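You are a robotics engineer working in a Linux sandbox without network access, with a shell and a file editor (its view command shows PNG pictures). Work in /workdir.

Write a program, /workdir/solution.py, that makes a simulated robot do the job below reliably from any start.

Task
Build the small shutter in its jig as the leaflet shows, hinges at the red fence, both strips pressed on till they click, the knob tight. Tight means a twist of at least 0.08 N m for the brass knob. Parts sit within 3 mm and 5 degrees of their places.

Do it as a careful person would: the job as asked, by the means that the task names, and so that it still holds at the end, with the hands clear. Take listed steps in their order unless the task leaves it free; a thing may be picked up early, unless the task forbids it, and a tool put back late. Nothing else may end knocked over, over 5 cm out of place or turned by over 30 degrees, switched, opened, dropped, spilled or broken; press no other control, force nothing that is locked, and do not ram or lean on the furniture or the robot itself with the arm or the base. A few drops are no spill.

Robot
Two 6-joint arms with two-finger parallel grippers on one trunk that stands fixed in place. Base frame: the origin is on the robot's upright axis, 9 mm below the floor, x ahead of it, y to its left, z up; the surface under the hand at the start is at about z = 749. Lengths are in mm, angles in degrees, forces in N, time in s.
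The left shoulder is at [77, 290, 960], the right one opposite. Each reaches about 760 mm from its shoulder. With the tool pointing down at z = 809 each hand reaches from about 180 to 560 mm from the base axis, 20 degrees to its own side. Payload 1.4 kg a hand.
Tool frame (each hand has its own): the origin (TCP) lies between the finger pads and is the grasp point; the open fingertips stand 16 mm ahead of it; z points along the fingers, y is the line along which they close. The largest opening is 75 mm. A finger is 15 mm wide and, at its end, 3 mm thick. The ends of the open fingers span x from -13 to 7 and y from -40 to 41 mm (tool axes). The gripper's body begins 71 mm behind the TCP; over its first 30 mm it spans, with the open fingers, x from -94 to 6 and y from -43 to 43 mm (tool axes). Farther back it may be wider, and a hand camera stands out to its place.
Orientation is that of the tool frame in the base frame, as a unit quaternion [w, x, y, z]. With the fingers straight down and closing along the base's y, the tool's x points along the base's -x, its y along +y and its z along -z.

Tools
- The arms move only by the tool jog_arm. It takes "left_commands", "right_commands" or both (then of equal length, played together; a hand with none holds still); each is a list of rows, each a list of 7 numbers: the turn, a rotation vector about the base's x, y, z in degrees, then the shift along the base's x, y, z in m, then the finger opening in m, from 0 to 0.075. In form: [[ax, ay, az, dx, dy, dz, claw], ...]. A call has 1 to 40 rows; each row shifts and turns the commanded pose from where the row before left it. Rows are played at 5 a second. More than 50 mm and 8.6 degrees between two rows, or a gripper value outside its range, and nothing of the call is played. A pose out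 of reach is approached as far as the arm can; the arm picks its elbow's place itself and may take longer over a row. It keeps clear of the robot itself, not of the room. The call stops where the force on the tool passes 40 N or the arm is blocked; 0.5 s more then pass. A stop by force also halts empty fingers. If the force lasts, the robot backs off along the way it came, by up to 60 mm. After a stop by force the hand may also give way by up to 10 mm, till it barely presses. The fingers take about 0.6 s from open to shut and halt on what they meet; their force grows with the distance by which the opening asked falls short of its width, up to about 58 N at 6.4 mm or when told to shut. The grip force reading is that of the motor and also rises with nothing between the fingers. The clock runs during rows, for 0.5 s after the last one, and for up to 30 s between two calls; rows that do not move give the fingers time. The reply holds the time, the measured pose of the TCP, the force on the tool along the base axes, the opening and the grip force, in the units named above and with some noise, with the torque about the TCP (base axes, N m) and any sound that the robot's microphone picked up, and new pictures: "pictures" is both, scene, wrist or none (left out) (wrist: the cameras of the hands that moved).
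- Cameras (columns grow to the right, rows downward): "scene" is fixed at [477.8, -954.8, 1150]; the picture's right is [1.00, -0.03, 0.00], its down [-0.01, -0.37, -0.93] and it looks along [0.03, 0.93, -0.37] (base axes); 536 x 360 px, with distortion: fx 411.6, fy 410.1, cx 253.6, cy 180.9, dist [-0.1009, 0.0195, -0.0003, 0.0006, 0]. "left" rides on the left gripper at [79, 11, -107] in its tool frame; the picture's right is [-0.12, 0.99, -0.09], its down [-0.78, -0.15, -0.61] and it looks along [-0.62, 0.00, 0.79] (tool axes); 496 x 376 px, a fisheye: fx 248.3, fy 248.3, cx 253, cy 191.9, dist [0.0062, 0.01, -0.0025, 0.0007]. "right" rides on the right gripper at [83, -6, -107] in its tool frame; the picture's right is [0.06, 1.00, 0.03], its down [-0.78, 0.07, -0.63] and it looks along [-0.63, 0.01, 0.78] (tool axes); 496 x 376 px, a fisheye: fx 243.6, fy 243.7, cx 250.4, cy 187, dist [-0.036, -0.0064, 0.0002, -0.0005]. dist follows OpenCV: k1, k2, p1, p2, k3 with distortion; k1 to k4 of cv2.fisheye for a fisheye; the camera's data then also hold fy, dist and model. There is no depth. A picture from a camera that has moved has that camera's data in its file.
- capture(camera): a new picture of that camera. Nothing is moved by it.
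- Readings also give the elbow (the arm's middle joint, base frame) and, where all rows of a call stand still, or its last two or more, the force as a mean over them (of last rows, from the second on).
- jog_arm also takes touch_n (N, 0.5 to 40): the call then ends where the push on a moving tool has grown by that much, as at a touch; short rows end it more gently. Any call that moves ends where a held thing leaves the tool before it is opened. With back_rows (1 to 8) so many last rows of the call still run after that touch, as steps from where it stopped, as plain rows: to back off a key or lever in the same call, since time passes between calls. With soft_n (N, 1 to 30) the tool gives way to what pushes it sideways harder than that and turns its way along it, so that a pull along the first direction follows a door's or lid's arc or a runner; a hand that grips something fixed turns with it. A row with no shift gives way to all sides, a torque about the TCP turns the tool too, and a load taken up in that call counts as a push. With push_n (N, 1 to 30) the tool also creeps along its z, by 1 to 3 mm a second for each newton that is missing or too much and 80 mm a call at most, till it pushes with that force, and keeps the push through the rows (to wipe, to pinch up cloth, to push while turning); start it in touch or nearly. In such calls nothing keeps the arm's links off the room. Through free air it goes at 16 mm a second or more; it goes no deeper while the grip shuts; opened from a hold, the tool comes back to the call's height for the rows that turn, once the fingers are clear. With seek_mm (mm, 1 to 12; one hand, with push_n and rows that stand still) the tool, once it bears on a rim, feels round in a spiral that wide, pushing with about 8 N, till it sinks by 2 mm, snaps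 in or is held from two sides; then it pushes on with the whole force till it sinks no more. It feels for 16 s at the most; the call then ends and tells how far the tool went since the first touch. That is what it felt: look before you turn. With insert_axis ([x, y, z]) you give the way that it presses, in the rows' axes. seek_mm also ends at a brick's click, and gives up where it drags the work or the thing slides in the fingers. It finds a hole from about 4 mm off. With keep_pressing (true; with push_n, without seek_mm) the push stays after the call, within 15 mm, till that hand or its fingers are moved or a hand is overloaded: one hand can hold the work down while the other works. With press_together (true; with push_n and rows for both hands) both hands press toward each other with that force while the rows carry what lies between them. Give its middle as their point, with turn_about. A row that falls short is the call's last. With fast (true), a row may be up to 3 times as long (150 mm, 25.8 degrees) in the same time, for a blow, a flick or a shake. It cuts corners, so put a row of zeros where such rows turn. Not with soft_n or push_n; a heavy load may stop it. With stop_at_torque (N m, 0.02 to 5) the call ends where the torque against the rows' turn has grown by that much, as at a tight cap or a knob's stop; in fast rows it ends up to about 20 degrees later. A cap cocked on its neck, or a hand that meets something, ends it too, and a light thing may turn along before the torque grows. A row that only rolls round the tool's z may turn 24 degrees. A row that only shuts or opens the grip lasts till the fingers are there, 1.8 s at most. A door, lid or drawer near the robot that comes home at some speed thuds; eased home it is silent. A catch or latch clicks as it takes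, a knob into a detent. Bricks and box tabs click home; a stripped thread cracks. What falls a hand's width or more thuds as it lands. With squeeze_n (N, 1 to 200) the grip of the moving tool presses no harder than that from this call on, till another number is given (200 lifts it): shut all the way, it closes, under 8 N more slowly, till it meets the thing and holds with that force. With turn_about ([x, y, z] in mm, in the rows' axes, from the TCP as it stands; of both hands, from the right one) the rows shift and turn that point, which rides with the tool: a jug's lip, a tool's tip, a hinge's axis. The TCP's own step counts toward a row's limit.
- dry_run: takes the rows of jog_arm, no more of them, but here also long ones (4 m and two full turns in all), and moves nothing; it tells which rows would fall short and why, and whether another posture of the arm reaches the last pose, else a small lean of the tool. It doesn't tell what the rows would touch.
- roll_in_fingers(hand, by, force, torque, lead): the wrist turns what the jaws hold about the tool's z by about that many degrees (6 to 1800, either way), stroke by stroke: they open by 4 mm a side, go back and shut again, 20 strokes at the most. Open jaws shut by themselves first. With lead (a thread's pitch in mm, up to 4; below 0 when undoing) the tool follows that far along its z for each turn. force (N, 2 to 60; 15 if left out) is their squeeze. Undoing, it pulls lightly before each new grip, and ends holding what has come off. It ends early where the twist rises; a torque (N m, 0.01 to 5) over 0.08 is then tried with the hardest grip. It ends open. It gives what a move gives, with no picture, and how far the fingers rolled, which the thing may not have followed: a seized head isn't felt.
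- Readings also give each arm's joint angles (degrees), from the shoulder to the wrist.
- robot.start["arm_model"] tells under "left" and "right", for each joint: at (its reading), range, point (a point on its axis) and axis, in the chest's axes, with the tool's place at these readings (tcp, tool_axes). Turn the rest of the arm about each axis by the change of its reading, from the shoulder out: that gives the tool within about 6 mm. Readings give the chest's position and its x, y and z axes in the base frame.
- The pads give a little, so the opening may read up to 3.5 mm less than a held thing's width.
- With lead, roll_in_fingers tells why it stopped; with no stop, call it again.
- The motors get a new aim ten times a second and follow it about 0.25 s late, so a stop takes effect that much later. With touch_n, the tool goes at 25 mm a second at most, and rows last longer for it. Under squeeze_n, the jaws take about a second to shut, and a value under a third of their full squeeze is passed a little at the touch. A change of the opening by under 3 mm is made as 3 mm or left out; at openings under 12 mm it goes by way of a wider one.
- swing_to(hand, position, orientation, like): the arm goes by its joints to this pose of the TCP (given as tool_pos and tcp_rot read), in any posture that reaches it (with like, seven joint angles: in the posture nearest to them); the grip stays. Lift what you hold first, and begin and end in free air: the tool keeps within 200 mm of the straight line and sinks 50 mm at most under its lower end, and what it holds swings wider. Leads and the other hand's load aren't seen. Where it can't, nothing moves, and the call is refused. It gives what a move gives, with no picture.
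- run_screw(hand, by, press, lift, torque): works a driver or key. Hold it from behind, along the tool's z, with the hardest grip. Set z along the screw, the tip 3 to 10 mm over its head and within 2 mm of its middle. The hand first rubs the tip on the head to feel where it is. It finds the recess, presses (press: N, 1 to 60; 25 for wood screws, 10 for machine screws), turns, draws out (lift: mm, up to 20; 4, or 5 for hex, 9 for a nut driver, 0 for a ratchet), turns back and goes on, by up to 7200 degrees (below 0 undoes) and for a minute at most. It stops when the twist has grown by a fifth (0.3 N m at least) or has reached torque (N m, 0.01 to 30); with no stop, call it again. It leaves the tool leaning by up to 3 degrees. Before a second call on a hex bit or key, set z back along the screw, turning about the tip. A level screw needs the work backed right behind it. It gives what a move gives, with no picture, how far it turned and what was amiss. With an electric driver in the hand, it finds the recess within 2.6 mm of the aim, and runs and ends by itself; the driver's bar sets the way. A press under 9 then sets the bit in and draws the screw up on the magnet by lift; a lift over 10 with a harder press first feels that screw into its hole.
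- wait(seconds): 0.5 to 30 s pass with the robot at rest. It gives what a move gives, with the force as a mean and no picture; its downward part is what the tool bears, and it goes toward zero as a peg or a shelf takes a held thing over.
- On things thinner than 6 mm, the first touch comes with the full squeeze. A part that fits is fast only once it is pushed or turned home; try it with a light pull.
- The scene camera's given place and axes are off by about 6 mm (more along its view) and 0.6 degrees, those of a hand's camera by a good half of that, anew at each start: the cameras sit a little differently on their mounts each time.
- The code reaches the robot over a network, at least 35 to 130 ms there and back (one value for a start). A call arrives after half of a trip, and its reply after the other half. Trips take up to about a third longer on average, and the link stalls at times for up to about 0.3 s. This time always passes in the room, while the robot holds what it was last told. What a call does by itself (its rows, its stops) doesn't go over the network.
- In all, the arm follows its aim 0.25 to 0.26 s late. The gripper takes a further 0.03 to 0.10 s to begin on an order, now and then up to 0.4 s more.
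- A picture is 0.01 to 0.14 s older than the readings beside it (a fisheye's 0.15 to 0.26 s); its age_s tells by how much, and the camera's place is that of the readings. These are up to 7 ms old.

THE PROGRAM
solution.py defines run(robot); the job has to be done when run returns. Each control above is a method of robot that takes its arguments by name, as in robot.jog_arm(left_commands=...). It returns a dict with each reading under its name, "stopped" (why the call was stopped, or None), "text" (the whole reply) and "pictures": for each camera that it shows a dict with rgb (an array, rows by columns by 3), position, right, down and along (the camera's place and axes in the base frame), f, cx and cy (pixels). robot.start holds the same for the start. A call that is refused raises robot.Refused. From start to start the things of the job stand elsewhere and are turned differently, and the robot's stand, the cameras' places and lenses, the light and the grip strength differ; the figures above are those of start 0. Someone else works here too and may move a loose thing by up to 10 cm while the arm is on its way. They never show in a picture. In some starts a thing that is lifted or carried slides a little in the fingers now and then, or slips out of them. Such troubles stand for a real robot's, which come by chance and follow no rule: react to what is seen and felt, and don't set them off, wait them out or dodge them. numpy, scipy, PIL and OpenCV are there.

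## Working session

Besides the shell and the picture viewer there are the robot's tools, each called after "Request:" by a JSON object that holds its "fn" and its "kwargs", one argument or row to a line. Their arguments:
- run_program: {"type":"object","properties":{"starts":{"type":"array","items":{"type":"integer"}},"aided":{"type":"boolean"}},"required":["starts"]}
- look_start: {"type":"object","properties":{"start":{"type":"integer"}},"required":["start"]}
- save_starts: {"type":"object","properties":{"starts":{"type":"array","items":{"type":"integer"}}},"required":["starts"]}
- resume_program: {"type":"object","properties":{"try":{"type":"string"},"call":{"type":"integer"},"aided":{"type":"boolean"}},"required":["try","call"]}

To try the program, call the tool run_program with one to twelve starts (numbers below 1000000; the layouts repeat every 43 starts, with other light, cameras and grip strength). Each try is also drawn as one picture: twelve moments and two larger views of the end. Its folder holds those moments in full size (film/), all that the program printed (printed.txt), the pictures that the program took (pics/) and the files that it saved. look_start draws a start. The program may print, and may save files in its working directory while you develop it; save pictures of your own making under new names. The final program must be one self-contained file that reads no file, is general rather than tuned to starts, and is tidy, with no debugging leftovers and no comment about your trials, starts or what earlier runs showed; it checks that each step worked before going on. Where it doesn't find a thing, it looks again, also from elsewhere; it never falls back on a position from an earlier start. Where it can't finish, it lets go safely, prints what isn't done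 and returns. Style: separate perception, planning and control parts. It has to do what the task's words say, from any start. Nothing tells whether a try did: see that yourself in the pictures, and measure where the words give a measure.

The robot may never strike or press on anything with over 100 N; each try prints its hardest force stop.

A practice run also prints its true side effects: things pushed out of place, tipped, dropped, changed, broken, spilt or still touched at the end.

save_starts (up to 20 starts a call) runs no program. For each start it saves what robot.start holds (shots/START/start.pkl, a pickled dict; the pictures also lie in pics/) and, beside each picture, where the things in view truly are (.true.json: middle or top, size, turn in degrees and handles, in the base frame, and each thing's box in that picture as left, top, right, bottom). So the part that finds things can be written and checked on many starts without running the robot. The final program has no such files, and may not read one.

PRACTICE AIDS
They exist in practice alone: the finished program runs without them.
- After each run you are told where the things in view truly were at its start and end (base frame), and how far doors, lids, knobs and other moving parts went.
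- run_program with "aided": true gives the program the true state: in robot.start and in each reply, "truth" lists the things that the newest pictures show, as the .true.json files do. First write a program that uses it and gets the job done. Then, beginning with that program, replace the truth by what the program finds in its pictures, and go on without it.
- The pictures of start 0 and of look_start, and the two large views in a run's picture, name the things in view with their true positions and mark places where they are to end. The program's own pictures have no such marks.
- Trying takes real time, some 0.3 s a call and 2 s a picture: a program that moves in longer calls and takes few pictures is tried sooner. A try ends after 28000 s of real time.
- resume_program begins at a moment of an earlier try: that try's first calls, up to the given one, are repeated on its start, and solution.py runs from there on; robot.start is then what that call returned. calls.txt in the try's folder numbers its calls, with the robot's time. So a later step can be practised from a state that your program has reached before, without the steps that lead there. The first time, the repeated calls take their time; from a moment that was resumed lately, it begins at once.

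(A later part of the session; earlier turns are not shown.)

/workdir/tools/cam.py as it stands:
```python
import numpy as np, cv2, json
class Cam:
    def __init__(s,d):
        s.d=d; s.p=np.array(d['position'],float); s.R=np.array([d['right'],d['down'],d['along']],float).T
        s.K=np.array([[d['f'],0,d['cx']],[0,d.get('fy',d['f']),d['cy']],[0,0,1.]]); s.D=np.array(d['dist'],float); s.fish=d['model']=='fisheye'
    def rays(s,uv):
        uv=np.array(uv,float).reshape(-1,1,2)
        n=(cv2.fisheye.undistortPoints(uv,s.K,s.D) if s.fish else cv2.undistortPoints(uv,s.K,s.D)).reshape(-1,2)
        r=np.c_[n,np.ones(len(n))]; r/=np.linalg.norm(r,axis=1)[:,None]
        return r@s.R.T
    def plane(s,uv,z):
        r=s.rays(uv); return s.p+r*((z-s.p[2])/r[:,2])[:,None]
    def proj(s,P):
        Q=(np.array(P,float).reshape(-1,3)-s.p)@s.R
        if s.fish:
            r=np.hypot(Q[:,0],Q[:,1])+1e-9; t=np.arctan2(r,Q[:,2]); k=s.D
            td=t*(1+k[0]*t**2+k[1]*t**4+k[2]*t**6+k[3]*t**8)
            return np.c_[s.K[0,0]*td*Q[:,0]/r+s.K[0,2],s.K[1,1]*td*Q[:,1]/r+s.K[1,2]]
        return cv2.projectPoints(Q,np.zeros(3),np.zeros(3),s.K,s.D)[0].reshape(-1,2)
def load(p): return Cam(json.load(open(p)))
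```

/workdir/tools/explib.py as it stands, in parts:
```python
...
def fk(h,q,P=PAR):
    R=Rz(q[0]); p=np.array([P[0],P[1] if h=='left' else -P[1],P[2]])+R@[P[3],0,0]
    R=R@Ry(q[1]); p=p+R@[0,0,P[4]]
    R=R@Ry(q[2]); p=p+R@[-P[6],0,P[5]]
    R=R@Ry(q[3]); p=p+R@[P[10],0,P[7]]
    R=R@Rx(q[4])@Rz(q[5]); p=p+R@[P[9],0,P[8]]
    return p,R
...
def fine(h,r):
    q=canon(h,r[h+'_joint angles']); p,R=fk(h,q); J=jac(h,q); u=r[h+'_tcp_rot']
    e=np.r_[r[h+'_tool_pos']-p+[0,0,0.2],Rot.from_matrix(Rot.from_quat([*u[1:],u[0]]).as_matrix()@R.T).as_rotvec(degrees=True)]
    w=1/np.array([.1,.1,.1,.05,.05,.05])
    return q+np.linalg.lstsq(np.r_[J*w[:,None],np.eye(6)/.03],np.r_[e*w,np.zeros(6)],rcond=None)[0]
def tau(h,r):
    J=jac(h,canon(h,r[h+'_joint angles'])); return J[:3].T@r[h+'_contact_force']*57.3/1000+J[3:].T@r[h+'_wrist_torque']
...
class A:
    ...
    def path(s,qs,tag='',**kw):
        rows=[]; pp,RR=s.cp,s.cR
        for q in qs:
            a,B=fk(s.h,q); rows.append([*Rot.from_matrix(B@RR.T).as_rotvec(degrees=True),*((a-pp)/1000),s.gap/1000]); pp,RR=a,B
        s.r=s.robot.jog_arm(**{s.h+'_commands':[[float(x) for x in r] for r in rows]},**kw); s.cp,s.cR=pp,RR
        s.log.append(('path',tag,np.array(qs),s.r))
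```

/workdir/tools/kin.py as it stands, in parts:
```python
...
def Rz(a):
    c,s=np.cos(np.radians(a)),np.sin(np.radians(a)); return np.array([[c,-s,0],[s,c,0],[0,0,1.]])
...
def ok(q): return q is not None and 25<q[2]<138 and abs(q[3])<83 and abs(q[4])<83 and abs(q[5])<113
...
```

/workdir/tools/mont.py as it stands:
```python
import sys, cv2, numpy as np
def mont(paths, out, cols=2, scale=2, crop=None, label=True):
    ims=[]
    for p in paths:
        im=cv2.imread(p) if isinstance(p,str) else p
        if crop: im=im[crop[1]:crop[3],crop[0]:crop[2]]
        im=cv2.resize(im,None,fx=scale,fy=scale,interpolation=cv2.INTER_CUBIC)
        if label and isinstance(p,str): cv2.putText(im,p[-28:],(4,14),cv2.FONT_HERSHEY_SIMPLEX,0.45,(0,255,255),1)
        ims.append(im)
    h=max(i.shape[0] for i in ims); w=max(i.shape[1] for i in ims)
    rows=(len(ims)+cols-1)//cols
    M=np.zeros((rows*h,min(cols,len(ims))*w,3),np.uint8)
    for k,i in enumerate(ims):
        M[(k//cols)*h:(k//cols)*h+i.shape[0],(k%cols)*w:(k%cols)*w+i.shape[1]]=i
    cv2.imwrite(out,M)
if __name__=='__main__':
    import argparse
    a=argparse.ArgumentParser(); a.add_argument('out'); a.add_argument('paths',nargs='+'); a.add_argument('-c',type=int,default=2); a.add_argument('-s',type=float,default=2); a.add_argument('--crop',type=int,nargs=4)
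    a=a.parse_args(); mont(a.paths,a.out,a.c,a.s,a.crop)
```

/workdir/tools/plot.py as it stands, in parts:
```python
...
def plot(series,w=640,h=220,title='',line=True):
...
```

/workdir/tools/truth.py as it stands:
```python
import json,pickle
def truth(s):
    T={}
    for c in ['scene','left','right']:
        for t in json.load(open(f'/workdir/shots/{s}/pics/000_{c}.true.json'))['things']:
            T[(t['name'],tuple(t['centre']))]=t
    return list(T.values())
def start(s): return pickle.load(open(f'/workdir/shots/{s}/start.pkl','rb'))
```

```bash
cd /workdir; python3 - <<'EOF'
import sys,glob,pickle; sys.path.insert(0,'/workdir/tools')
from mont import *; from kin import *; from plot import *
np.set_printoptions(suppress=True,linewidth=200,precision=2)
log=pickle.load(open(sorted(glob.glob('/workdir/runs/*/log.pkl'))[-1],'rb'))
G=[e for e in log if e[0]=='path']
for tag in dict.fromkeys(e[1] for e in G):
    E=np.array([fine('right',e[3])-e[2][-1] for e in G if e[1]==tag])
    P=np.array([e[3]['right_tool_pos']-fk('right',e[2][-1])[0] for e in G if e[1]==tag])
    if tag[:2]=='st':
        Q=np.array([fine('right',e[3]) for e in G if e[1]==tag]); j=int(tag[2]); print(tag,np.diff(Q[:,j]),E[:,j], np.abs(np.diff(Q,axis=0)).max(0))
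    else: print(tag,E.mean(0),E.std(0),P.mean(0),P.std(0))
EOF
```

```text
a2_8 [ 0.03  0.02  0.19  0.02 -0.16 -0.06] [0.11 0.16 0.14 0.14 0.1  0.13] [-1.34  0.14 -0.95] [0.41 0.8  1.  ]
a3_16 [ 0.04  0.16 -0.13  0.15 -0.22  0.04] [0.09 0.14 0.18 0.14 0.06 0.14] [-0.53  0.79 -0.58] [0.67 0.73 0.72]
c13 [-0.02  0.12  0.03  0.01 -0.21 -0.12] [0.07 0.14 0.18 0.21 0.09 0.12] [-0.58  0.21 -0.98] [0.94 0.4  0.74]
c2 [-0.   -0.12  0.2  -0.05 -0.31 -0.11] [0.14 0.32 0.34 0.15 0.08 0.13] [-0.98  0.48 -0.09] [1.19 0.78 1.03]
a5 [ 0.08  0.    0.28 -0.07 -0.29 -0.1 ] [0.11 0.17 0.22 0.2  0.06 0.12] [-1.73  0.66 -1.14] [0.8  0.68 0.89]
p4 [ 0.07 -0.41  0.72 -0.28 -0.24 -0.03] [0.1  0.16 0.26 0.18 0.07 0.1 ] [-2.42  0.24 -0.25] [1.32 0.71 1.26]
st0 [ 0.09  0.    0.04  0.01  0.04  0.01  0.1   0.12 -0.    0.11  0.1  -0.    0.    0.09  0.06  0.24  0.11  0.    0.    0.05  0.06  0.    0.12  0.19 -0.    0.13  0.05  0.14  0.16] [-0.07 -0.04 -0.1  -0.12 -0.16 -0.19 -0.24 -0.2  -0.14 -0.21 -0.16 -0.12 -0.18 -0.24 -0.21 -0.21 -0.03  0.02 -0.04 -0.1  -0.11 -0.11 -0.17 -0.11  0.02 -0.04  0.02  0.02  0.1   0.19] [0.24 0.02 0.04 0.12 0.07 0.11]
st2 [ 0.    0.17  0.01 -0.01  0.15  0.    0.38  0.02 -0.    0.   -0.   -0.    0.    0.    0.    0.33 -0.04  0.08  0.01  0.03 -0.03 -0.18 -0.01  0.05  0.05  0.01  0.19  0.    0.33] [0.68 0.62 0.73 0.68 0.61 0.69 0.63 0.95 0.91 0.85 0.79 0.72 0.66 0.6  0.54 0.48 0.76 0.65 0.67 0.62 0.59 0.5  0.26 0.19 0.18 0.17 0.12 0.25 0.19 0.46] [0.03 0.1  0.38 0.76 0.13 0.01]
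st3 [ 0.   -0.    0.    0.18  0.01  0.    0.    0.67  0.    0.    0.01  0.   -0.    0.    0.   -0.01  0.    0.9   0.04 -0.03  0.    0.    0.    0.   -0.02  0.46  0.06 -0.01  0.01] [-0.27 -0.33 -0.39 -0.44 -0.33 -0.38 -0.44 -0.5   0.12  0.06 -0.   -0.06 -0.12 -0.18 -0.24 -0.3  -0.37 -0.43  0.42  0.39  0.3   0.24  0.18  0.12  0.06 -0.01  0.39  0.39  0.32  0.27] [0.08 0.08 0.43 0.9  0.1  0.03]
```

```bash
cd /workdir; python3 - <<'EOF'
import sys,glob,pickle; sys.path.insert(0,'/workdir/tools')
from mont import *; from kin import *; from plot import *
np.set_printoptions(suppress=True,linewidth=200,precision=2)
log=pickle.load(open(sorted(glob.glob('/workdir/runs/*/log.pkl'))[-1],'rb'))
G=[e for e in log if e[0]=='path']
E=np.array([fine('right',e[3])-e[2][-1] for e in G])
P=np.array([e[3]['right_tool_pos']-fk('right',e[2][-1])[0] for e in G])
t=np.array([tau('right',e[3]) for e in G])
T=[plot(list(P.T),w=1500,title='xyz err'),plot(list(E.T[1:4]),w=1500,title='q123 err'),plot(list(t.T[1:4]),w=1500,title='tau123')]
log=pickle.load(open(f'/workdir/runs/006_start50/log.pkl','rb'))
i=[k for k,e in enumerate(log) if e[0]=='mark']
G=[e for e in log[i[0]-1:i[1]+41] if e[0]=='go']
P=np.array([e[4]['right_tool_pos']-e[2] for e in G]); T.append(plot(list(P.T),w=1500,title='xyz err'))
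mont(T,'/workdir/view/a.png',1,1)
EOF
```

```text
(no output)
```

View /workdir/view/a.png

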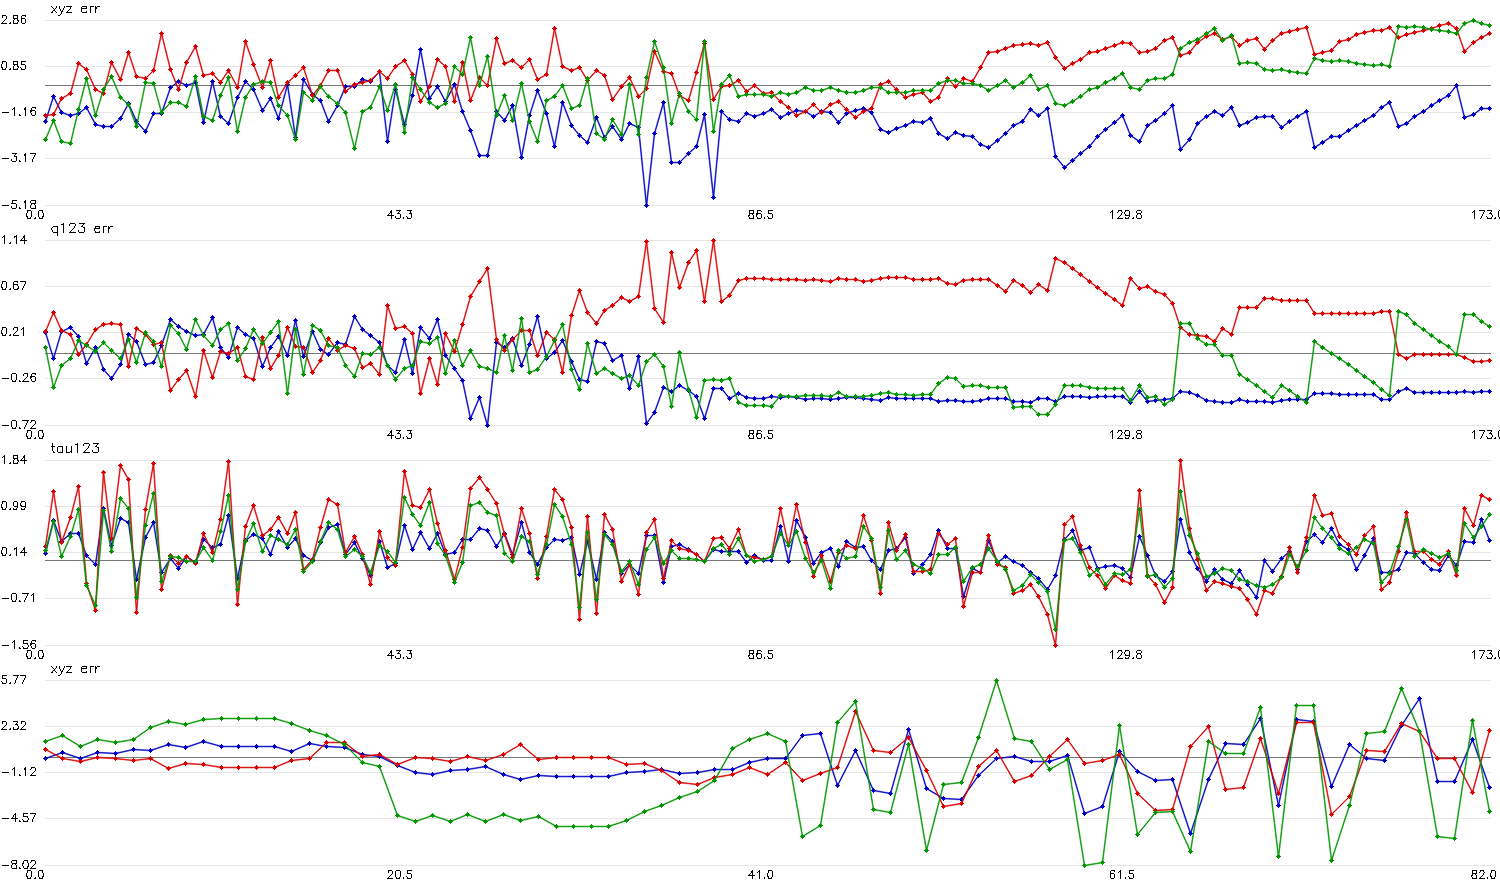

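```bash
cd /workdir
python3 - <<'EOF'
import sys; sys.path.insert(0,'/workdir/tools')
from truth import *
import numpy as np, collections
D=collections.defaultdict(list)
for s in range(43):
    T=truth(s); h=[t for t in T if t['name']=='hinged stile'][0]; k=h['size'][0]/310
    for t in T: D[t['name']].append(np.r_[np.array(t['size'])/k,(np.array(t['foot_top_z'])-h['foot_top_z'][0])/k,t['tilt']])
for n,v in D.items(): print(n,np.mean(v,0).round(2),np.std(v,0).round(2),np.max(v,0)[-1])
EOF
cat > tools/ba.py <<'EOF'
import numpy as np, cv2, pickle, sys
from scipy.ndimage import map_coordinates, gaussian_filter
from cam import Cam
from kin import *
DIM=dict(L=155,W=15.5,H=29,lap=14,body=123,sd=9,s0=-88,pitch=27.5,sw=6,rl=97,rw=16,rh=15,rhole=81.5,rr=4,th=7,shole=139,sr=4,smid=3.2,sw2=15.5,sl=155,
 jx=166,jy=108,jfx=156,jfy=101,jh=18,jhe=18,bx0=128,bx1=150,by=64,bh=12,jyr=108,jfyr=101,jhr=18)
def seg(a,b,n):
    a,b=np.array(a,float),np.array(b,float); L=np.linalg.norm(b-a); t=(b-a)/L
    u=np.linspace(min(2,L/2.5),L-min(2,L/2.5),n) if n>1 else np.array([L/2])
    return np.c_[a+u[:,None]*t,np.tile(t,(n,1))]
def rect(x0,x1,y0,y1,z,nx,ny): return [seg((x0,y0,z),(x1,y0,z),nx),seg((x1,y0,z),(x1,y1,z),ny),seg((x1,y1,z),(x0,y1,z),nx),seg((x0,y1,z),(x0,y0,z),ny)]
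def hole(x,y,z,r):
    a=-np.arange(8)*np.pi/4; return np.c_[x+r*np.cos(a),y+r*np.sin(a),z+0*a,np.sin(a),-np.cos(a),0*a]
def model(kind,D):
    g=type('g',(),D); E=[];B=[]
    if 'stile' in kind:
        E+=[seg((-g.body,-g.W,g.H),(g.body,-g.W,g.H),40),seg((g.body,-g.W,g.H),(g.body,g.W,g.H),6),seg((-g.body,g.W,g.H),(-g.body,-g.W,g.H),6)]
        x=g.body
        for k in range(7,-1,-1):
            c=g.s0+k*g.pitch
            E+=[seg((x,g.W,g.H),(c+g.sw,g.W,g.H),3),seg((c+g.sw,g.W,g.H),(c+g.sw,g.W-g.sd,g.H),2),seg((c+g.sw,g.W-g.sd,g.H),(c-g.sw,g.W-g.sd,g.H),2),seg((c-g.sw,g.W-g.sd,g.H),(c-g.sw,g.W,g.H),2)]; x=c-g.sw
        E.append(seg((x,g.W,g.H),(-g.body,g.W,g.H),4))
        r=rect(g.body,g.L,-g.W,g.W,g.lap,6,6); E+=r[:3]; r=rect(-g.L,-g.body,-g.W,g.W,g.lap,6,6); E+=[r[0],r[2],r[3]]
        B=[(-g.L,-g.W,0,g.L,g.W,g.lap),(-g.body,-g.W,0,g.body,g.W,g.H)]+[(x-5,-5,0,x+5,5,37) for x in (-139,139)]
        E=np.vstack(E)
        if 'hinged' in kind: E=E*[1,-1,1,-1,1,-1]; B+=[(x-22,13,20,x+22,23,31) for x in (-85,85)]
        else: B.append((-4,-4,0,4,4,47))
    elif 'rail' in kind: E=np.vstack(rect(-g.rw,g.rw,-g.rl,g.rl,g.rh,6,30)+[hole(0,y,g.rh,g.rr) for y in(-g.rhole,g.rhole)]); B=[(-g.rw,-g.rl,0,g.rw,g.rl,g.rh)]
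    elif 'strip' in kind: E=np.vstack(rect(-g.sl,g.sl,-g.sw2,g.sw2,g.th+13,40,6)+[hole(x,0,g.th+13,g.sr) for x in(-g.shole,g.shole)]+([hole(0,0,g.th+13,g.smid)] if 'three' in kind else [])); B=[(-g.sl,-g.sw2,13,g.sl,g.sw2,13+g.th)]
    elif kind=='jig':
        E=rect(-g.jx,g.jx,g.jfyr,g.jyr,g.jhr,40,1)+rect(-g.jx,g.jx,-g.jy,-g.jfy,g.jh,40,1)
        for a,b in ((g.jfx,g.jx),(-g.jx,-g.jfx)): r=rect(a,b,-95,95,g.jhe,1,30); E+=[r[1],r[3]]
        for a,b in ((g.bx0,g.bx1),(-g.bx1,-g.bx0)): E+=rect(a,b,-g.by,g.by,g.bh,5,20)
        E=np.vstack(E); B=[(g.jfx,-g.jy,0,g.jx,g.jy,g.jhe),(-g.jx,-g.jy,0,-g.jfx,g.jy,g.jhe)]
    return E,np.array(B,float)
def hidden(P,c,B):
    d=c-P; d[np.abs(d)<1e-9]=1e-9
    t0=(B[None,:,:3]+.4-P[:,None])/d[:,None]; t1=(B[None,:,3:]-.4-P[:,None])/d[:,None]
    return (np.maximum(np.minimum(t0,t1).max(2),0)<np.maximum(t0,t1).min(2)).any(1)
def world(objs,D,s):
    out=[]
    for k,x in objs:
        E,B=model(k,D); R=Rz(x[3]); out.append(np.c_[s*E[:,:3]@R.T+x[:3],E[:,3:]@R.T])
    return np.vstack(out)
def visible(objs,D,s,E,cam,mask):
    uv=cam.proj(E[:,:3]); ok=(uv>4).all(1)&(uv<[491,371]).all(1)&(np.linalg.norm(E[:,:3]-cam.p,axis=1)<400)
    v=cam.p-E[:,:3]; ok&=v[:,2]/np.linalg.norm(v,axis=1)>.4
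    ok[ok]=mask[uv[ok,1].astype(int),uv[ok,0].astype(int)]
    for k,x in objs:
        R=Rz(x[3]); ok&=~hidden((E[:,:3]-x[:3])@R/s,(cam.p-x[:3])@R/s,model(k,D)[1])
    return ok
def search(img,uv,t,rng):
    n=np.c_[-t[:,1],t[:,0]]; u=np.arange(-rng-1,rng+1.01,.5)
    P=uv[:,None,None]+u[None,:,None,None]*n[:,None,None]+np.array([-1.2,0,1.2])[None,None,:,None]*t[:,None,None]
    pr=cv2.remap(img,P[...,0].reshape(len(uv),-1).astype('f'),P[...,1].reshape(len(uv),-1).astype('f'),cv2.INTER_CUBIC).reshape(len(uv),len(u),3,3).mean(2)
    g=np.linalg.norm(pr[:,2:]-pr[:,:-2],axis=2); return u[1:-1],g,n
def feat(rgb):
    f=cv2.GaussianBlur(rgb.astype('f'),(0,0),.7); Y=f@np.array([.3,.59,.11],'f')
    return np.dstack([Y,(f[...,1]-f[...,0])*.8,(f[...,2]-Y)*.5])
def moved(cam0,x):
    c=Cam(cam0.d); c.R=Rot.from_rotvec(x[3:],degrees=True).as_matrix()@cam0.R; c.p=cam0.p+x[:3]; return c
def draw(rgb,uv,k=2,uv2=None):
    im=cv2.resize(rgb[...,::-1],None,fx=k,fy=k,interpolation=cv2.INTER_CUBIC)
    for p in uv: cv2.circle(im,tuple(np.round(((p+.5)*k-.5)*4).astype(int)),4,(0,0,255),-1,cv2.LINE_AA,2)
    return im
EOF
python3 - <<'EOF'
import sys; sys.path.insert(0,'/workdir/tools')
from ba import *; from truth import *; from mont import mont
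objs=[(t['name'],np.array([*t['centre'][:2],739,t['yaw']])) for t in truth(7) if any(k in t['name'] for k in('stile','rail','strip'))]
objs[0][1][:3]-=Rz(objs[0][1][3])@[0,3.2,0]
objs.append(('jig',np.array([370,-140,739,-98.5])))
ims=[]
for s in (7,50,93):
    log=pickle.load(open(f'/workdir/runs/006_start{s}/log.pkl','rb'))
    S=[e for e in log if e[0]=='shot']
    for e in (S[1],S[10]):
        pic=e[4]['pictures'][e[1]]; cam=Cam(pic); E=world(objs,DIM,314/310); ok=visible(objs,DIM,314/310,E,cam,np.ones((376,496),bool))
        ims.append(draw(pic['rgb'],cam.proj(E[ok,:3]),1.3))
mont(ims,'/workdir/view/a.png',3,1)
EOF
```

```text
hinged stile [310.    37.28  35.71   0.    35.62   0.  ] [0.   0.31 0.28 0.   0.4  0.  ] 0.0
studded stile [310.    31.    45.53   0.    45.43   0.  ] [0.   0.27 0.28 0.   0.39 0.  ] 0.0
cross rail [ 3.1660e+01  1.9374e+02  1.5110e+01 -2.0000e-02  1.5040e+01  0.0000e+00] [0.29 0.34 0.27 0.15 0.4  0.  ] 0.0
louver slat [  5.01 147.24  28.04   5.72  33.86   0.21] [0.09 0.32 0.29 0.54 0.47 1.14] 7.0
two-hole strip [310.    31.     7.02  13.03  19.87   0.  ] [0.   0.27 0.13 0.77 0.75 0.  ] 0.0
three-hole strip [310.    31.     7.02  13.03  19.87   0.  ] [0.   0.27 0.13 0.77 0.75 0.  ] 0.0
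brass knob [ 2.706e+01  2.706e+01  2.611e+01 -2.000e-02  2.611e+01  0.000e+00] [0.3  0.3  0.31 0.15 0.43 0.  ] 0.0
strip rest [114.36 221.71  13.45  -0.33  13.12   0.  ] [3.08 9.29 0.43 0.47 0.19 0.  ] 0.0
slat rack [236.41  96.99  16.5    0.    16.36   0.  ] [0.35 0.29 0.29 0.   0.34 0.  ] 0.0
```

View /workdir/view/a.png

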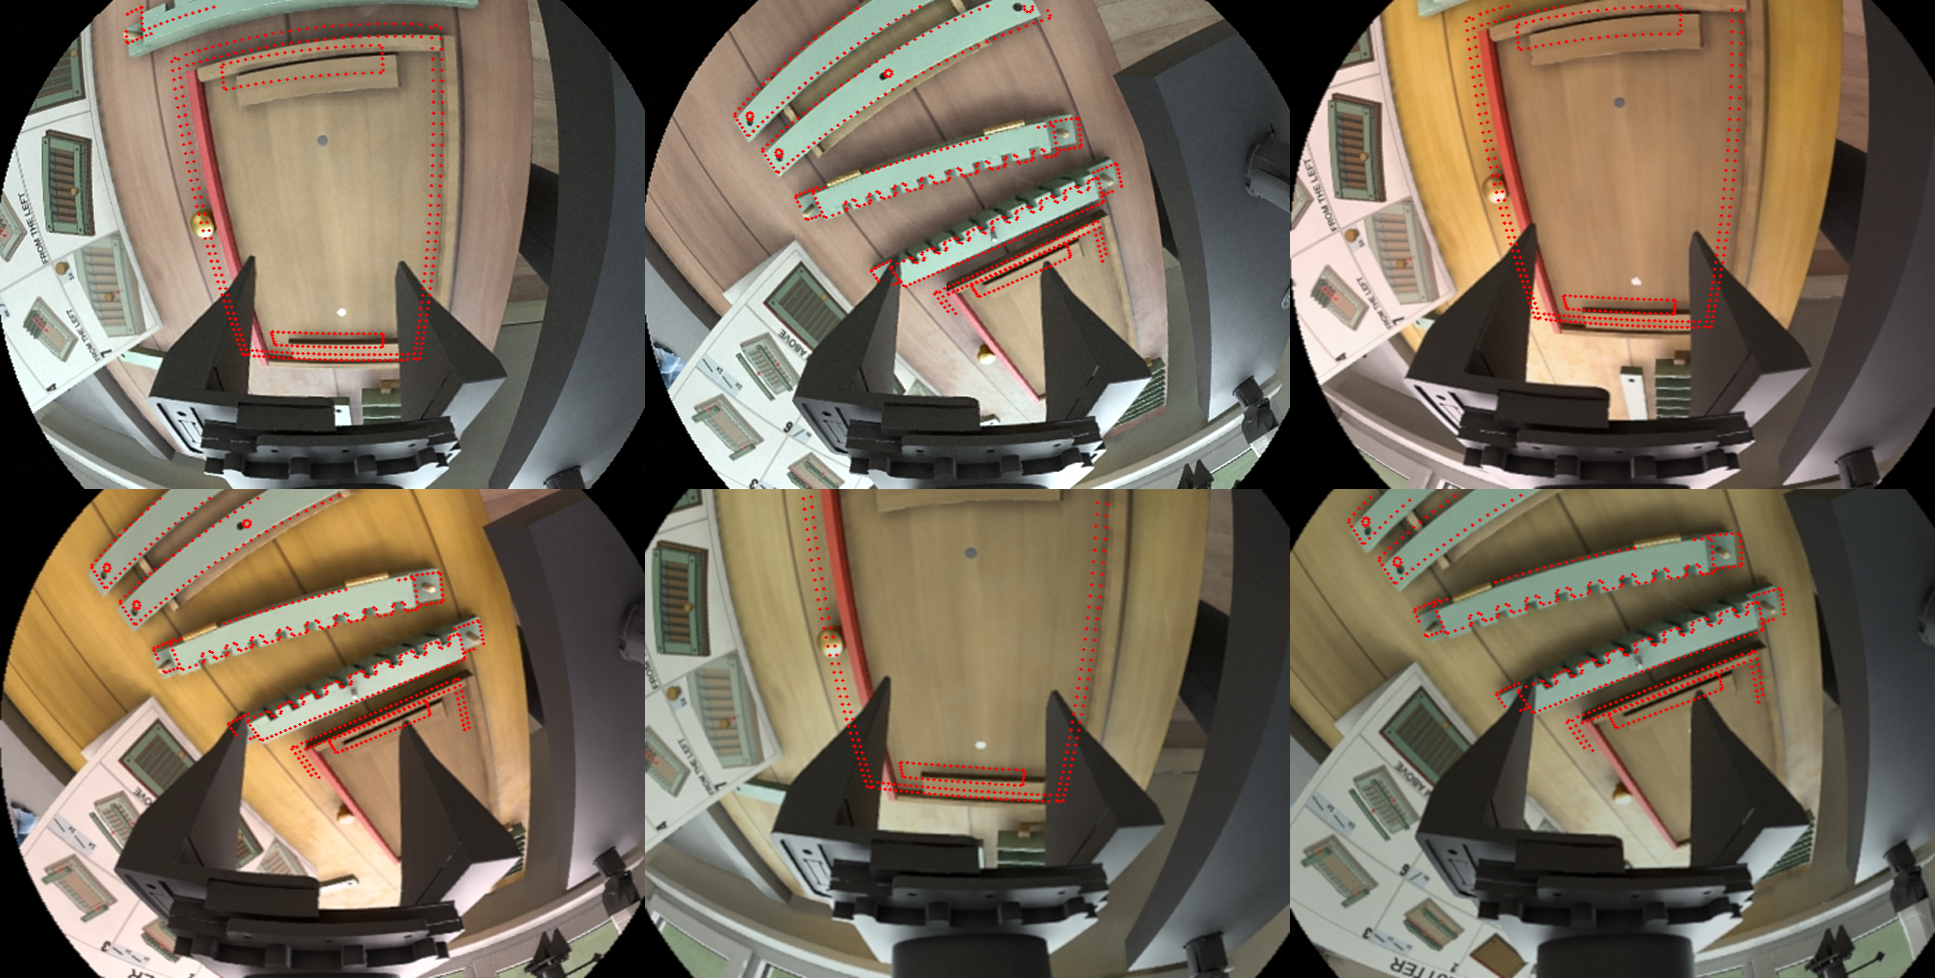

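```bash
cd /workdir; cat >> tools/ba.py <<'EOF'
def rectify(rgb,cam,o,u,v,ur,vr,k=4,grid=10):
    a,b=np.meshgrid(np.arange(ur[0],ur[1],1/k),np.arange(vr[1],vr[0],-1/k))
    uv=cam.proj(np.array(o)+a[...,None]*u+b[...,None]*v).reshape(*a.shape,2).astype('f')
    im=cv2.remap(np.ascontiguousarray(rgb[...,::-1]),uv[...,0],uv[...,1],cv2.INTER_CUBIC)
    if grid:
      for x in range(-400,400,grid):
        for y in range(-400,400,grid):
            i,j=int(round((vr[1]-y)*k)),int(round((x-ur[0])*k))
            if 0<=i<im.shape[0] and 0<=j<im.shape[1]:
                cv2.circle(im,(j,i),2 if x%50==0 and y%50==0 else 1,(0,0,255) if x%50==0 or y==0 else (255,0,0),-1)
                if x%50==0 and y%50==0: cv2.putText(im,f'{x},{y}',(j+3,i-3),0,.4,(0,255,255))
    return im
def gmask(pics):
    A=np.array([p['rgb'] for p in pics]).astype('f'); sat=(A.max(3)-A.min(3))/(A.max(3)+20)
    m=(np.median(sat,0)<.09)&(np.median(A.max(3),0)<110)|(np.median(A.max(3),0)<70); m[310:]=1
    return cv2.dilate(m.astype('uint8'),np.ones((9,9)))==0
EOF
python3 - <<'EOF'
import sys; sys.path.insert(0,'/workdir/tools')
from ba import *; from truth import *; from mont import mont
log=pickle.load(open(f'/workdir/runs/005_start7/log.pkl','rb')); S=[e[4]['pictures'][e[1]] for e in log if e[0]=='shot']
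s=314/310; R=Rz(170)*s; o=np.array([344,-352,739.])
ims=[rectify(S[k]['rgb'],Cam(S[k]),o+R@[0,0,29],R[:,0],R[:,1],(-170,170),(-28,28),5) for k in (13,15)]
ims+=[rectify(S[k]['rgb'],Cam(S[k]),o+R@[0,15.5,0],R[:,0],R[:,2],(-170,170),(-8,48),5) for k in (13,)]
log=pickle.load(open(f'/workdir/runs/006_start7/log.pkl','rb')); S=[e[4]['pictures'][e[1]] for e in log if e[0]=='shot']
R=Rz(-98.5)*s; o=np.array([360,-130,739.])
ims+=[rectify(S[1]['rgb'],Cam(S[1]),o+R@[0,0,18],R[:,0],R[:,1],(-212.5,212.5),(-120,120),4)]
cv2.imwrite('/workdir/view/a.png',np.vstack(ims))
EOF
```

```text
(no output)
```

View /workdir/view/a.png

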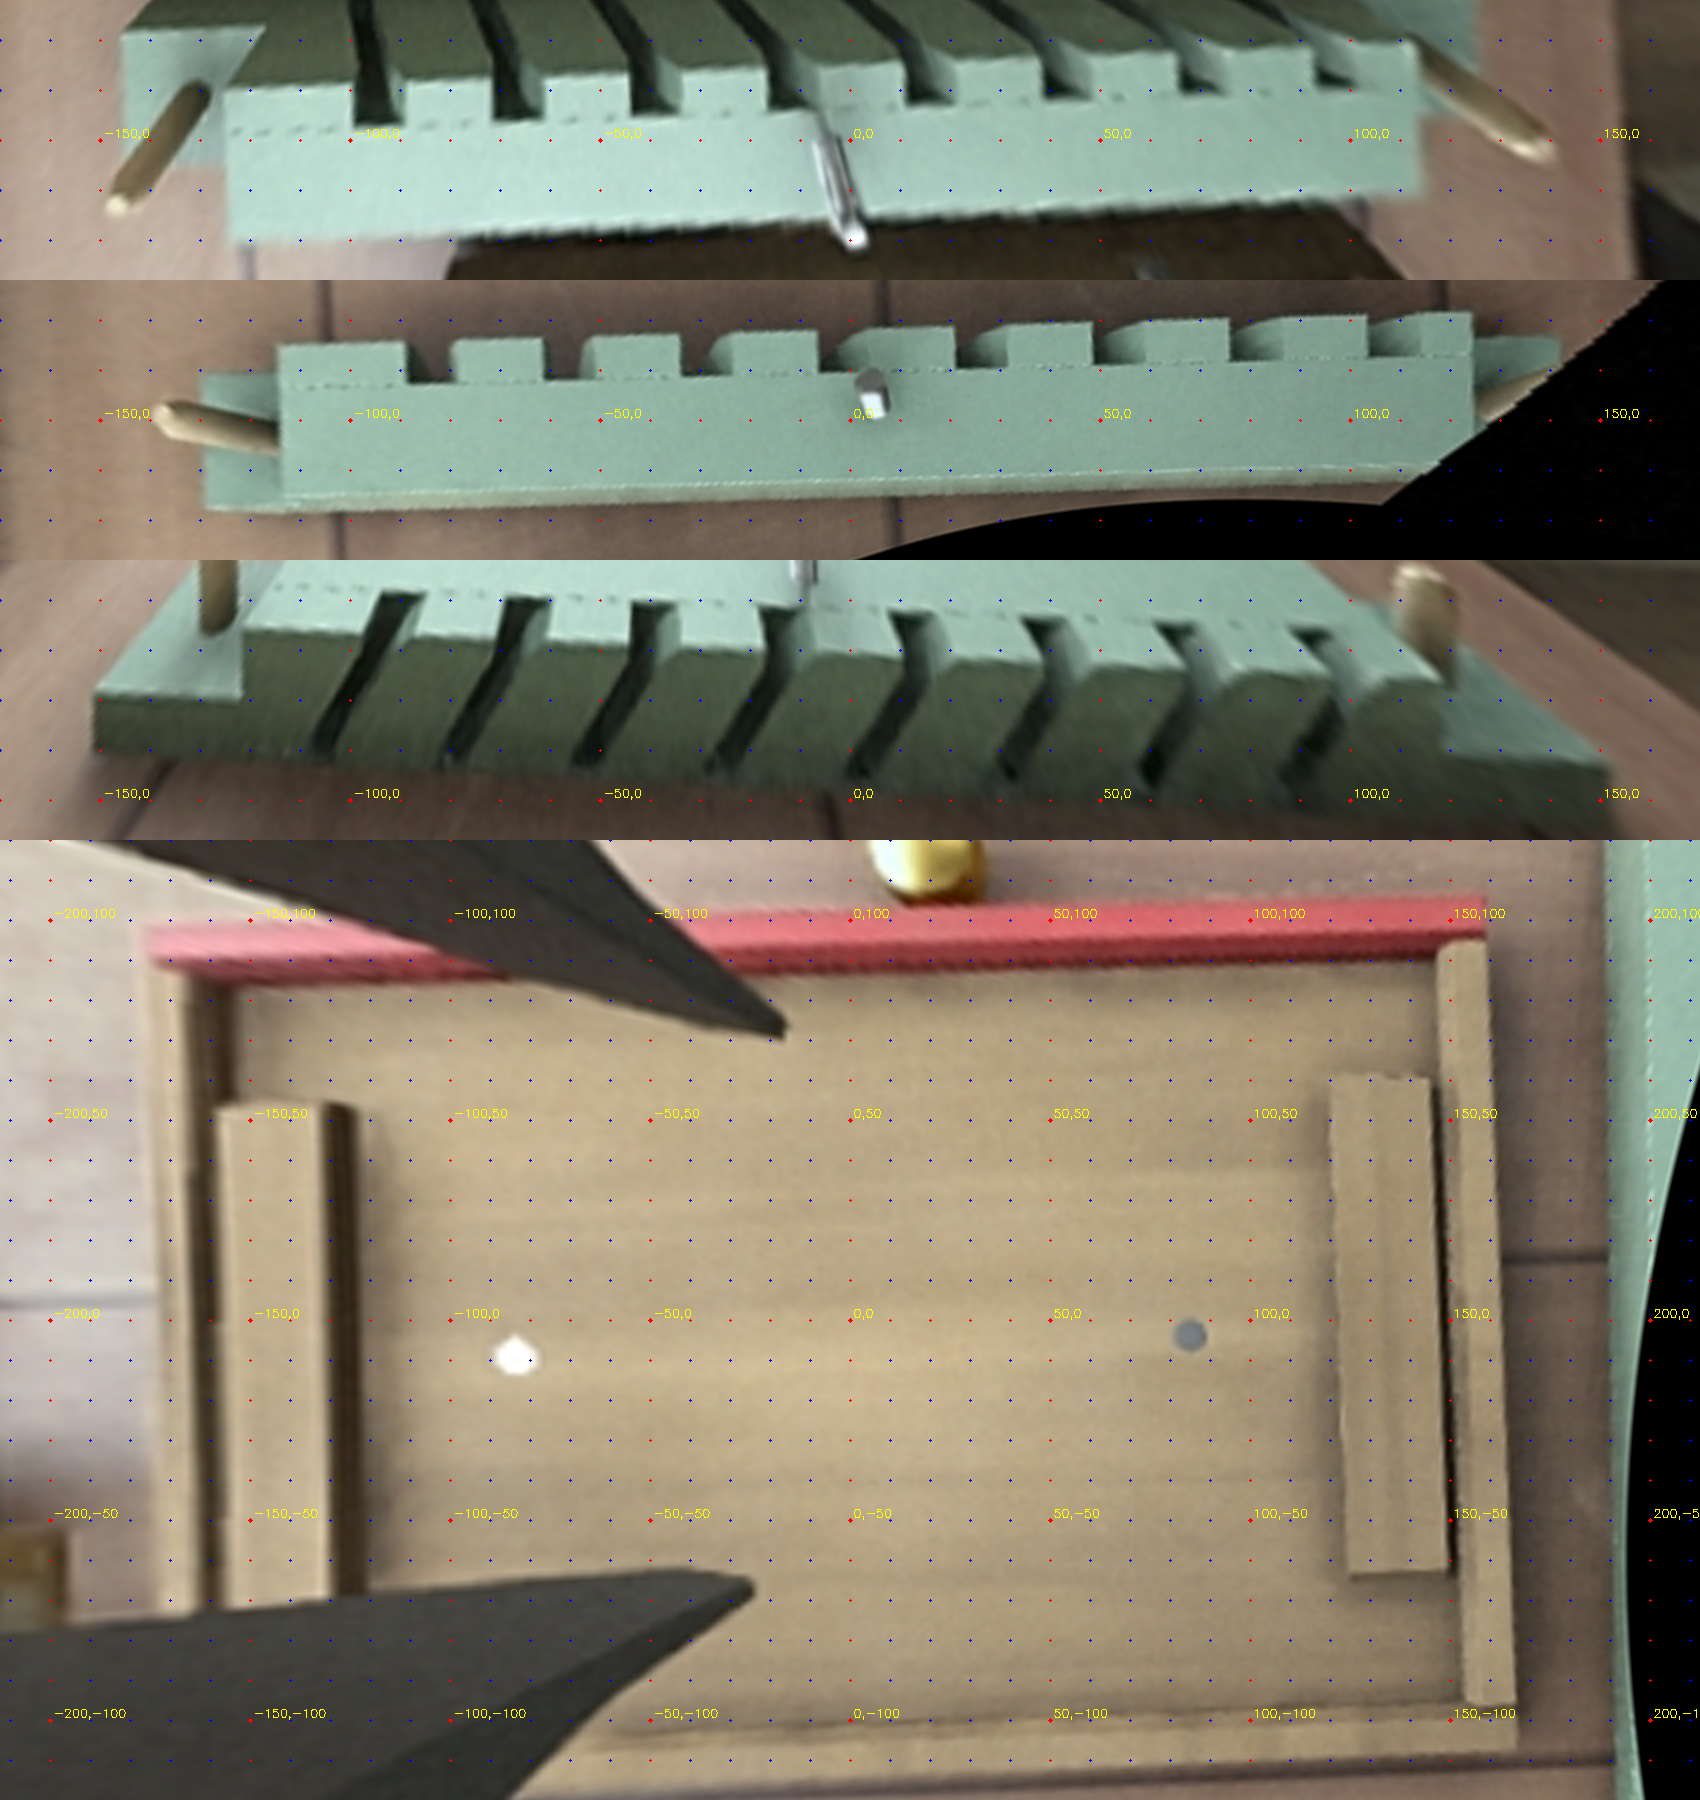

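```bash
cd /workdir; cat > tools/ba1.py <<'EOF'
import sys; sys.path.insert(0,'/workdir/tools')
from ba import *; from truth import *; from mont import mont
np.set_printoptions(suppress=True,linewidth=200,precision=2)
D=dict(DIM); D.update(body=119.5,s0=-89,sw=5.3,sd=8.5,jx=168,jfx=157,jy=106.5,jyr=106.5,jfy=99,jfyr=99,by=62,bx0=127,bx1=152,bh=15,rw=15.8,rl=96.9)
objs=[(t['name'],np.array([*t['centre'][:2],739,t['yaw']])) for t in truth(7) if any(k in t['name'] for k in('stile','rail','strip'))]
objs[0][1][:3]-=Rz(objs[0][1][3])@[0,3.2,0]
objs.append(('jig',np.array([357.5,-125,739,-97.])))
O0=np.array([x.copy() for k,x in objs]); s=314/310
V=[]
for run in ('006_start7','006_start50','006_start93','005_start7'):
    log=pickle.load(open(f'/workdir/runs/{run}/log.pkl','rb'))
    for h in ('right','left'):
        S=[e for e in log if e[0]=='shot' and e[1]==h and e[2] in('v','stile','side','jig')]
        if not S: continue
        m=gmask([e[4]['pictures'][h] for e in S])
        for e in (S if h=='right' else S[:6]):
            pic=e[4]['pictures'][h]; V.append(dict(run=run,h=h,r=e[3],pic=pic,cam=Cam(pic),mask=m,f=feat(pic['rgb']),x=np.zeros(6)))
def measure(v,E,rng):
    cam=moved(v['cam'],v['x']); ok=np.where(visible(objs,D,s,E,cam,v['mask']))[0]
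    uv=cam.proj(E[ok,:3]); t=cam.proj(E[ok,:3]+E[ok,3:]*.1)-uv; t/=np.linalg.norm(t,axis=1)[:,None]
    u,g,n=search(v['f'],uv,t,rng)
    Jp=np.stack([((cam.proj(E[ok,:3]+d*.01)-uv)*n).sum(1)*100 for d in np.eye(3)],1)
    Jc=np.c_[-Jp,-np.cross(E[ok,:3]-cam.p,Jp)*np.pi/180]
    return ok,u,g,Jp,Jc,uv
def peaks(u,g,sig):
    pk=(g[:,1:-1]>=g[:,:-2])&(g[:,1:-1]>g[:,2:]); sc=pk*g[:,1:-1]*np.exp(-u[1:-1]**2/2/sig**2); i=sc.argmax(1)+1; k=np.arange(len(g))
    a,b,c=g[k,i-1],g[k,i],g[k,i+1]
    return u[i]+.25*(a-c)/np.minimum(a-2*b+c,-1e-6)*(sc.max(1)>0),(sc.max(1)>0)*b**2/(b**2+36)
E=world(objs,D,s); rng=np.random.default_rng(0); S0=np.array([5,5,5,1.5,1.5,1.5])
for v in V:
    for rr in (22,8):
        ok,u,g,Jp,Jc,uv=measure(v,E,rr); g=np.minimum(g,15)**.7; g-=gaussian_filter(g,(0,10))
        X=rng.normal(size=(1500,6))*S0*rr/22
        for sm in (5,4,3,3,2,2,1.5,1):
            gs=gaussian_filter(g,(0,sm)); i=np.clip(np.round((X@Jc.T-u[0])*2).astype(int),0,len(u)-1); sc=gs[np.arange(len(g)),i].sum(1)
            b=X[np.argsort(-sc)[:40]]; X=np.r_[b,b[rng.integers(0,40,700)]+.6*(b[rng.integers(0,40,700)]-b[rng.integers(0,40,700)])]
        v['x']+=b[0]
keys=[k for k in D if k not in('L',)]
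for it in range(14):
    sig=max(.8,3-it*.4); E=world(objs,D,s); dE=[]
    for k in keys: dE.append((world(objs,{**D,k:D[k]+.01},s)-E)[:,:3]*100)
    for k,x in objs:
        for j in (0,1,3): x[j]+=.01; dE.append((world(objs,D,s)-E)[:,:3]*100); x[j]-=.01
    dE=np.array(dE); n=len(dE); N=n+6*len(V); H=np.zeros((N,N)); b=np.zeros(N)
    for i,v in enumerate(V):
        ok,u,g,Jp,Jc,uv=measure(v,E,5); r,w=peaks(u,g,sig*1.5); v['q']=np.mean(np.abs(r)<.7); w=w/(1+(r/(sig/2))**2)**2/.5**2; v['uv']=uv
        J=np.c_[np.einsum('kij,ij->ik',dE[:,ok],Jp),Jc]; ix=np.r_[:n,n+6*i:n+6*i+6]
        H[np.ix_(ix,ix)]+=J.T@(J*w[:,None]); b[ix]+=J.T@(w*r); H[ix[n:],ix[n:]]+=.3/S0**2; b[ix[n:]]-=.3*v['x']/S0**2; v['H']=Jc.T@(Jc*w[:,None])
    H[range(n),range(n)]+=.1
    for i,(k,x) in enumerate(objs[:-1]):
        ix=len(keys)+3*i+np.arange(3); H[ix,ix]+=10; b[ix]+=10*(O0[i]-x)[[0,1,3]]
    d=np.linalg.solve(H,b)
    for i,k in enumerate(keys): D[k]+=d[i]
    for i,(k,x) in enumerate(objs): x[[0,1,3]]+=d[len(keys)+3*i:][:3]
    for i,v in enumerate(V): v['x']+=d[n+6*i:][:6]
print({k:round(float(x),2) for k,x in D.items()}); print(np.array([x for k,x in objs])-O0)
print(np.array([v['q'] for v in V]))
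for v in V[:19:2]+V[25:44:2]: print(v['run'],v['h'],v['x'],round(v['q'],2))
pickle.dump((V,D,objs),open('/workdir/ba1.pkl','wb'))
mont([draw(V[i]['pic']['rgb'],V[i]['uv'],2)[:600] for i in (1,60,83,89)],'/workdir/view/a.png',2,1)
EOF
time python3 tools/ba1.py
```

```text
{'L': 155.0, 'W': 15.66, 'H': 30.78, 'lap': 15.3, 'body': 122.21, 'sd': 8.81, 's0': -90.77, 'pitch': 28.13, 'sw': 5.21, 'rl': 95.52, 'rw': 15.21, 'rh': 13.28, 'rhole': 80.47, 'rr': 3.98, 'th': 7.82, 'shole': 138.56, 'sr': 4.0, 'smid': 3.18, 'sw2': 15.64, 'sl': 154.87, 'jx': 167.24, 'jy': 109.1, 'jfx': 156.71, 'jfy': 100.54, 'jh': 16.87, 'jhe': 17.9, 'bx0': 126.0, 'bx1': 151.69, 'by': 62.89, 'bh': 16.27, 'jyr': 108.14, 'jfyr': 99.55, 'jhr': 17.25}
[[-0.27 -0.03  0.    0.4 ]
 [ 0.18 -0.15  0.    0.37]
 [-0.05 -0.21  0.    0.15]
 [ 0.09 -0.    0.   -0.05]
 [ 0.28  0.18  0.    0.18]
 [-0.15 -0.11  0.    0.51]
 [-1.3  -2.29  0.   -0.53]]
[0.67 0.81 0.55 0.81 0.61 0.71 0.76 0.93 0.79 0.78 0.84 0.8  0.72 0.74 0.89 0.78 0.97 0.85 0.86 0.72 0.63 0.65 0.7  0.62 0.61 0.94 0.77 0.59 0.77 0.53 0.56 0.71 0.88 0.7  0.56 0.8  0.79 0.67 0.82
 0.88 0.53 0.96 0.81 0.85 0.82 0.6  0.7  0.71 0.59 0.61 0.69 0.85 0.48 0.82 0.64 0.7  0.73 0.86 0.74 0.51 0.81 0.81 0.72 0.91 0.87 0.79 0.98 0.81 0.86 0.89 0.73 0.7  0.63 0.6  0.71 0.84 0.8  0.81
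 0.57 0.83 0.45 0.92 0.94 0.89 0.8  0.92 0.94 0.6  0.59 0.65 0.7  0.78 0.73]
006_start7 right [-4.09  5.21 10.22 -2.27  0.77 -0.72] 0.67
006_start7 right [-37.45  -6.65   9.17   1.67  -5.29  -1.6 ] 0.55
006_start7 right [12.38 11.7  -1.18 -2.28  1.37 -1.25] 0.61
006_start7 right [ 0.73  6.41  1.56 -1.06  0.14 -1.09] 0.76
006_start7 right [ 3.58  7.72  3.58 -0.85 -0.27 -0.97] 0.79
006_start7 right [-5.52  4.37  6.43 -0.35  0.02 -1.27] 0.84
006_start7 right [ 4.63  2.92  4.93 -0.29  0.16 -1.35] 0.72
006_start7 right [-3.7   3.01  5.16  0.07  0.73 -1.  ] 0.89
006_start7 right [-5.14  5.7   1.57  0.46  0.04 -1.38] 0.97
006_start7 right [ 0.01  8.34  2.51  0.1  -0.03 -1.26] 0.86
006_start50 right [-1.03  3.91 -4.86 -1.05  0.77 -1.17] 0.94
006_start50 right [ -0.57 -12.71   5.65   3.11   0.96  -0.91] 0.59
006_start50 right [-0.27 18.58  0.25 -2.19  0.13 -1.34] 0.53
006_start50 right [ 1.77  5.48 -6.8  -0.95  0.08 -1.4 ] 0.71
006_start50 right [-0.94  3.46 -1.59 -0.4  -0.62 -1.03] 0.7
006_start50 right [-4.64  3.05 -2.17 -0.15 -0.13 -1.55] 0.8
006_start50 right [ 2.43  1.77 -3.48 -0.32 -0.07 -1.65] 0.67
006_start50 right [-1.46  5.12 -3.    0.35  0.76 -1.19] 0.88
006_start50 right [-3.07  3.24 -6.11  0.75 -0.07 -1.6 ] 0.96
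006_start50 right [-0.68  3.88 -5.06  0.32 -0.31 -1.48] 0.85
real	0m22.803s
user	0m39.060s
sys	0m0.675s
```

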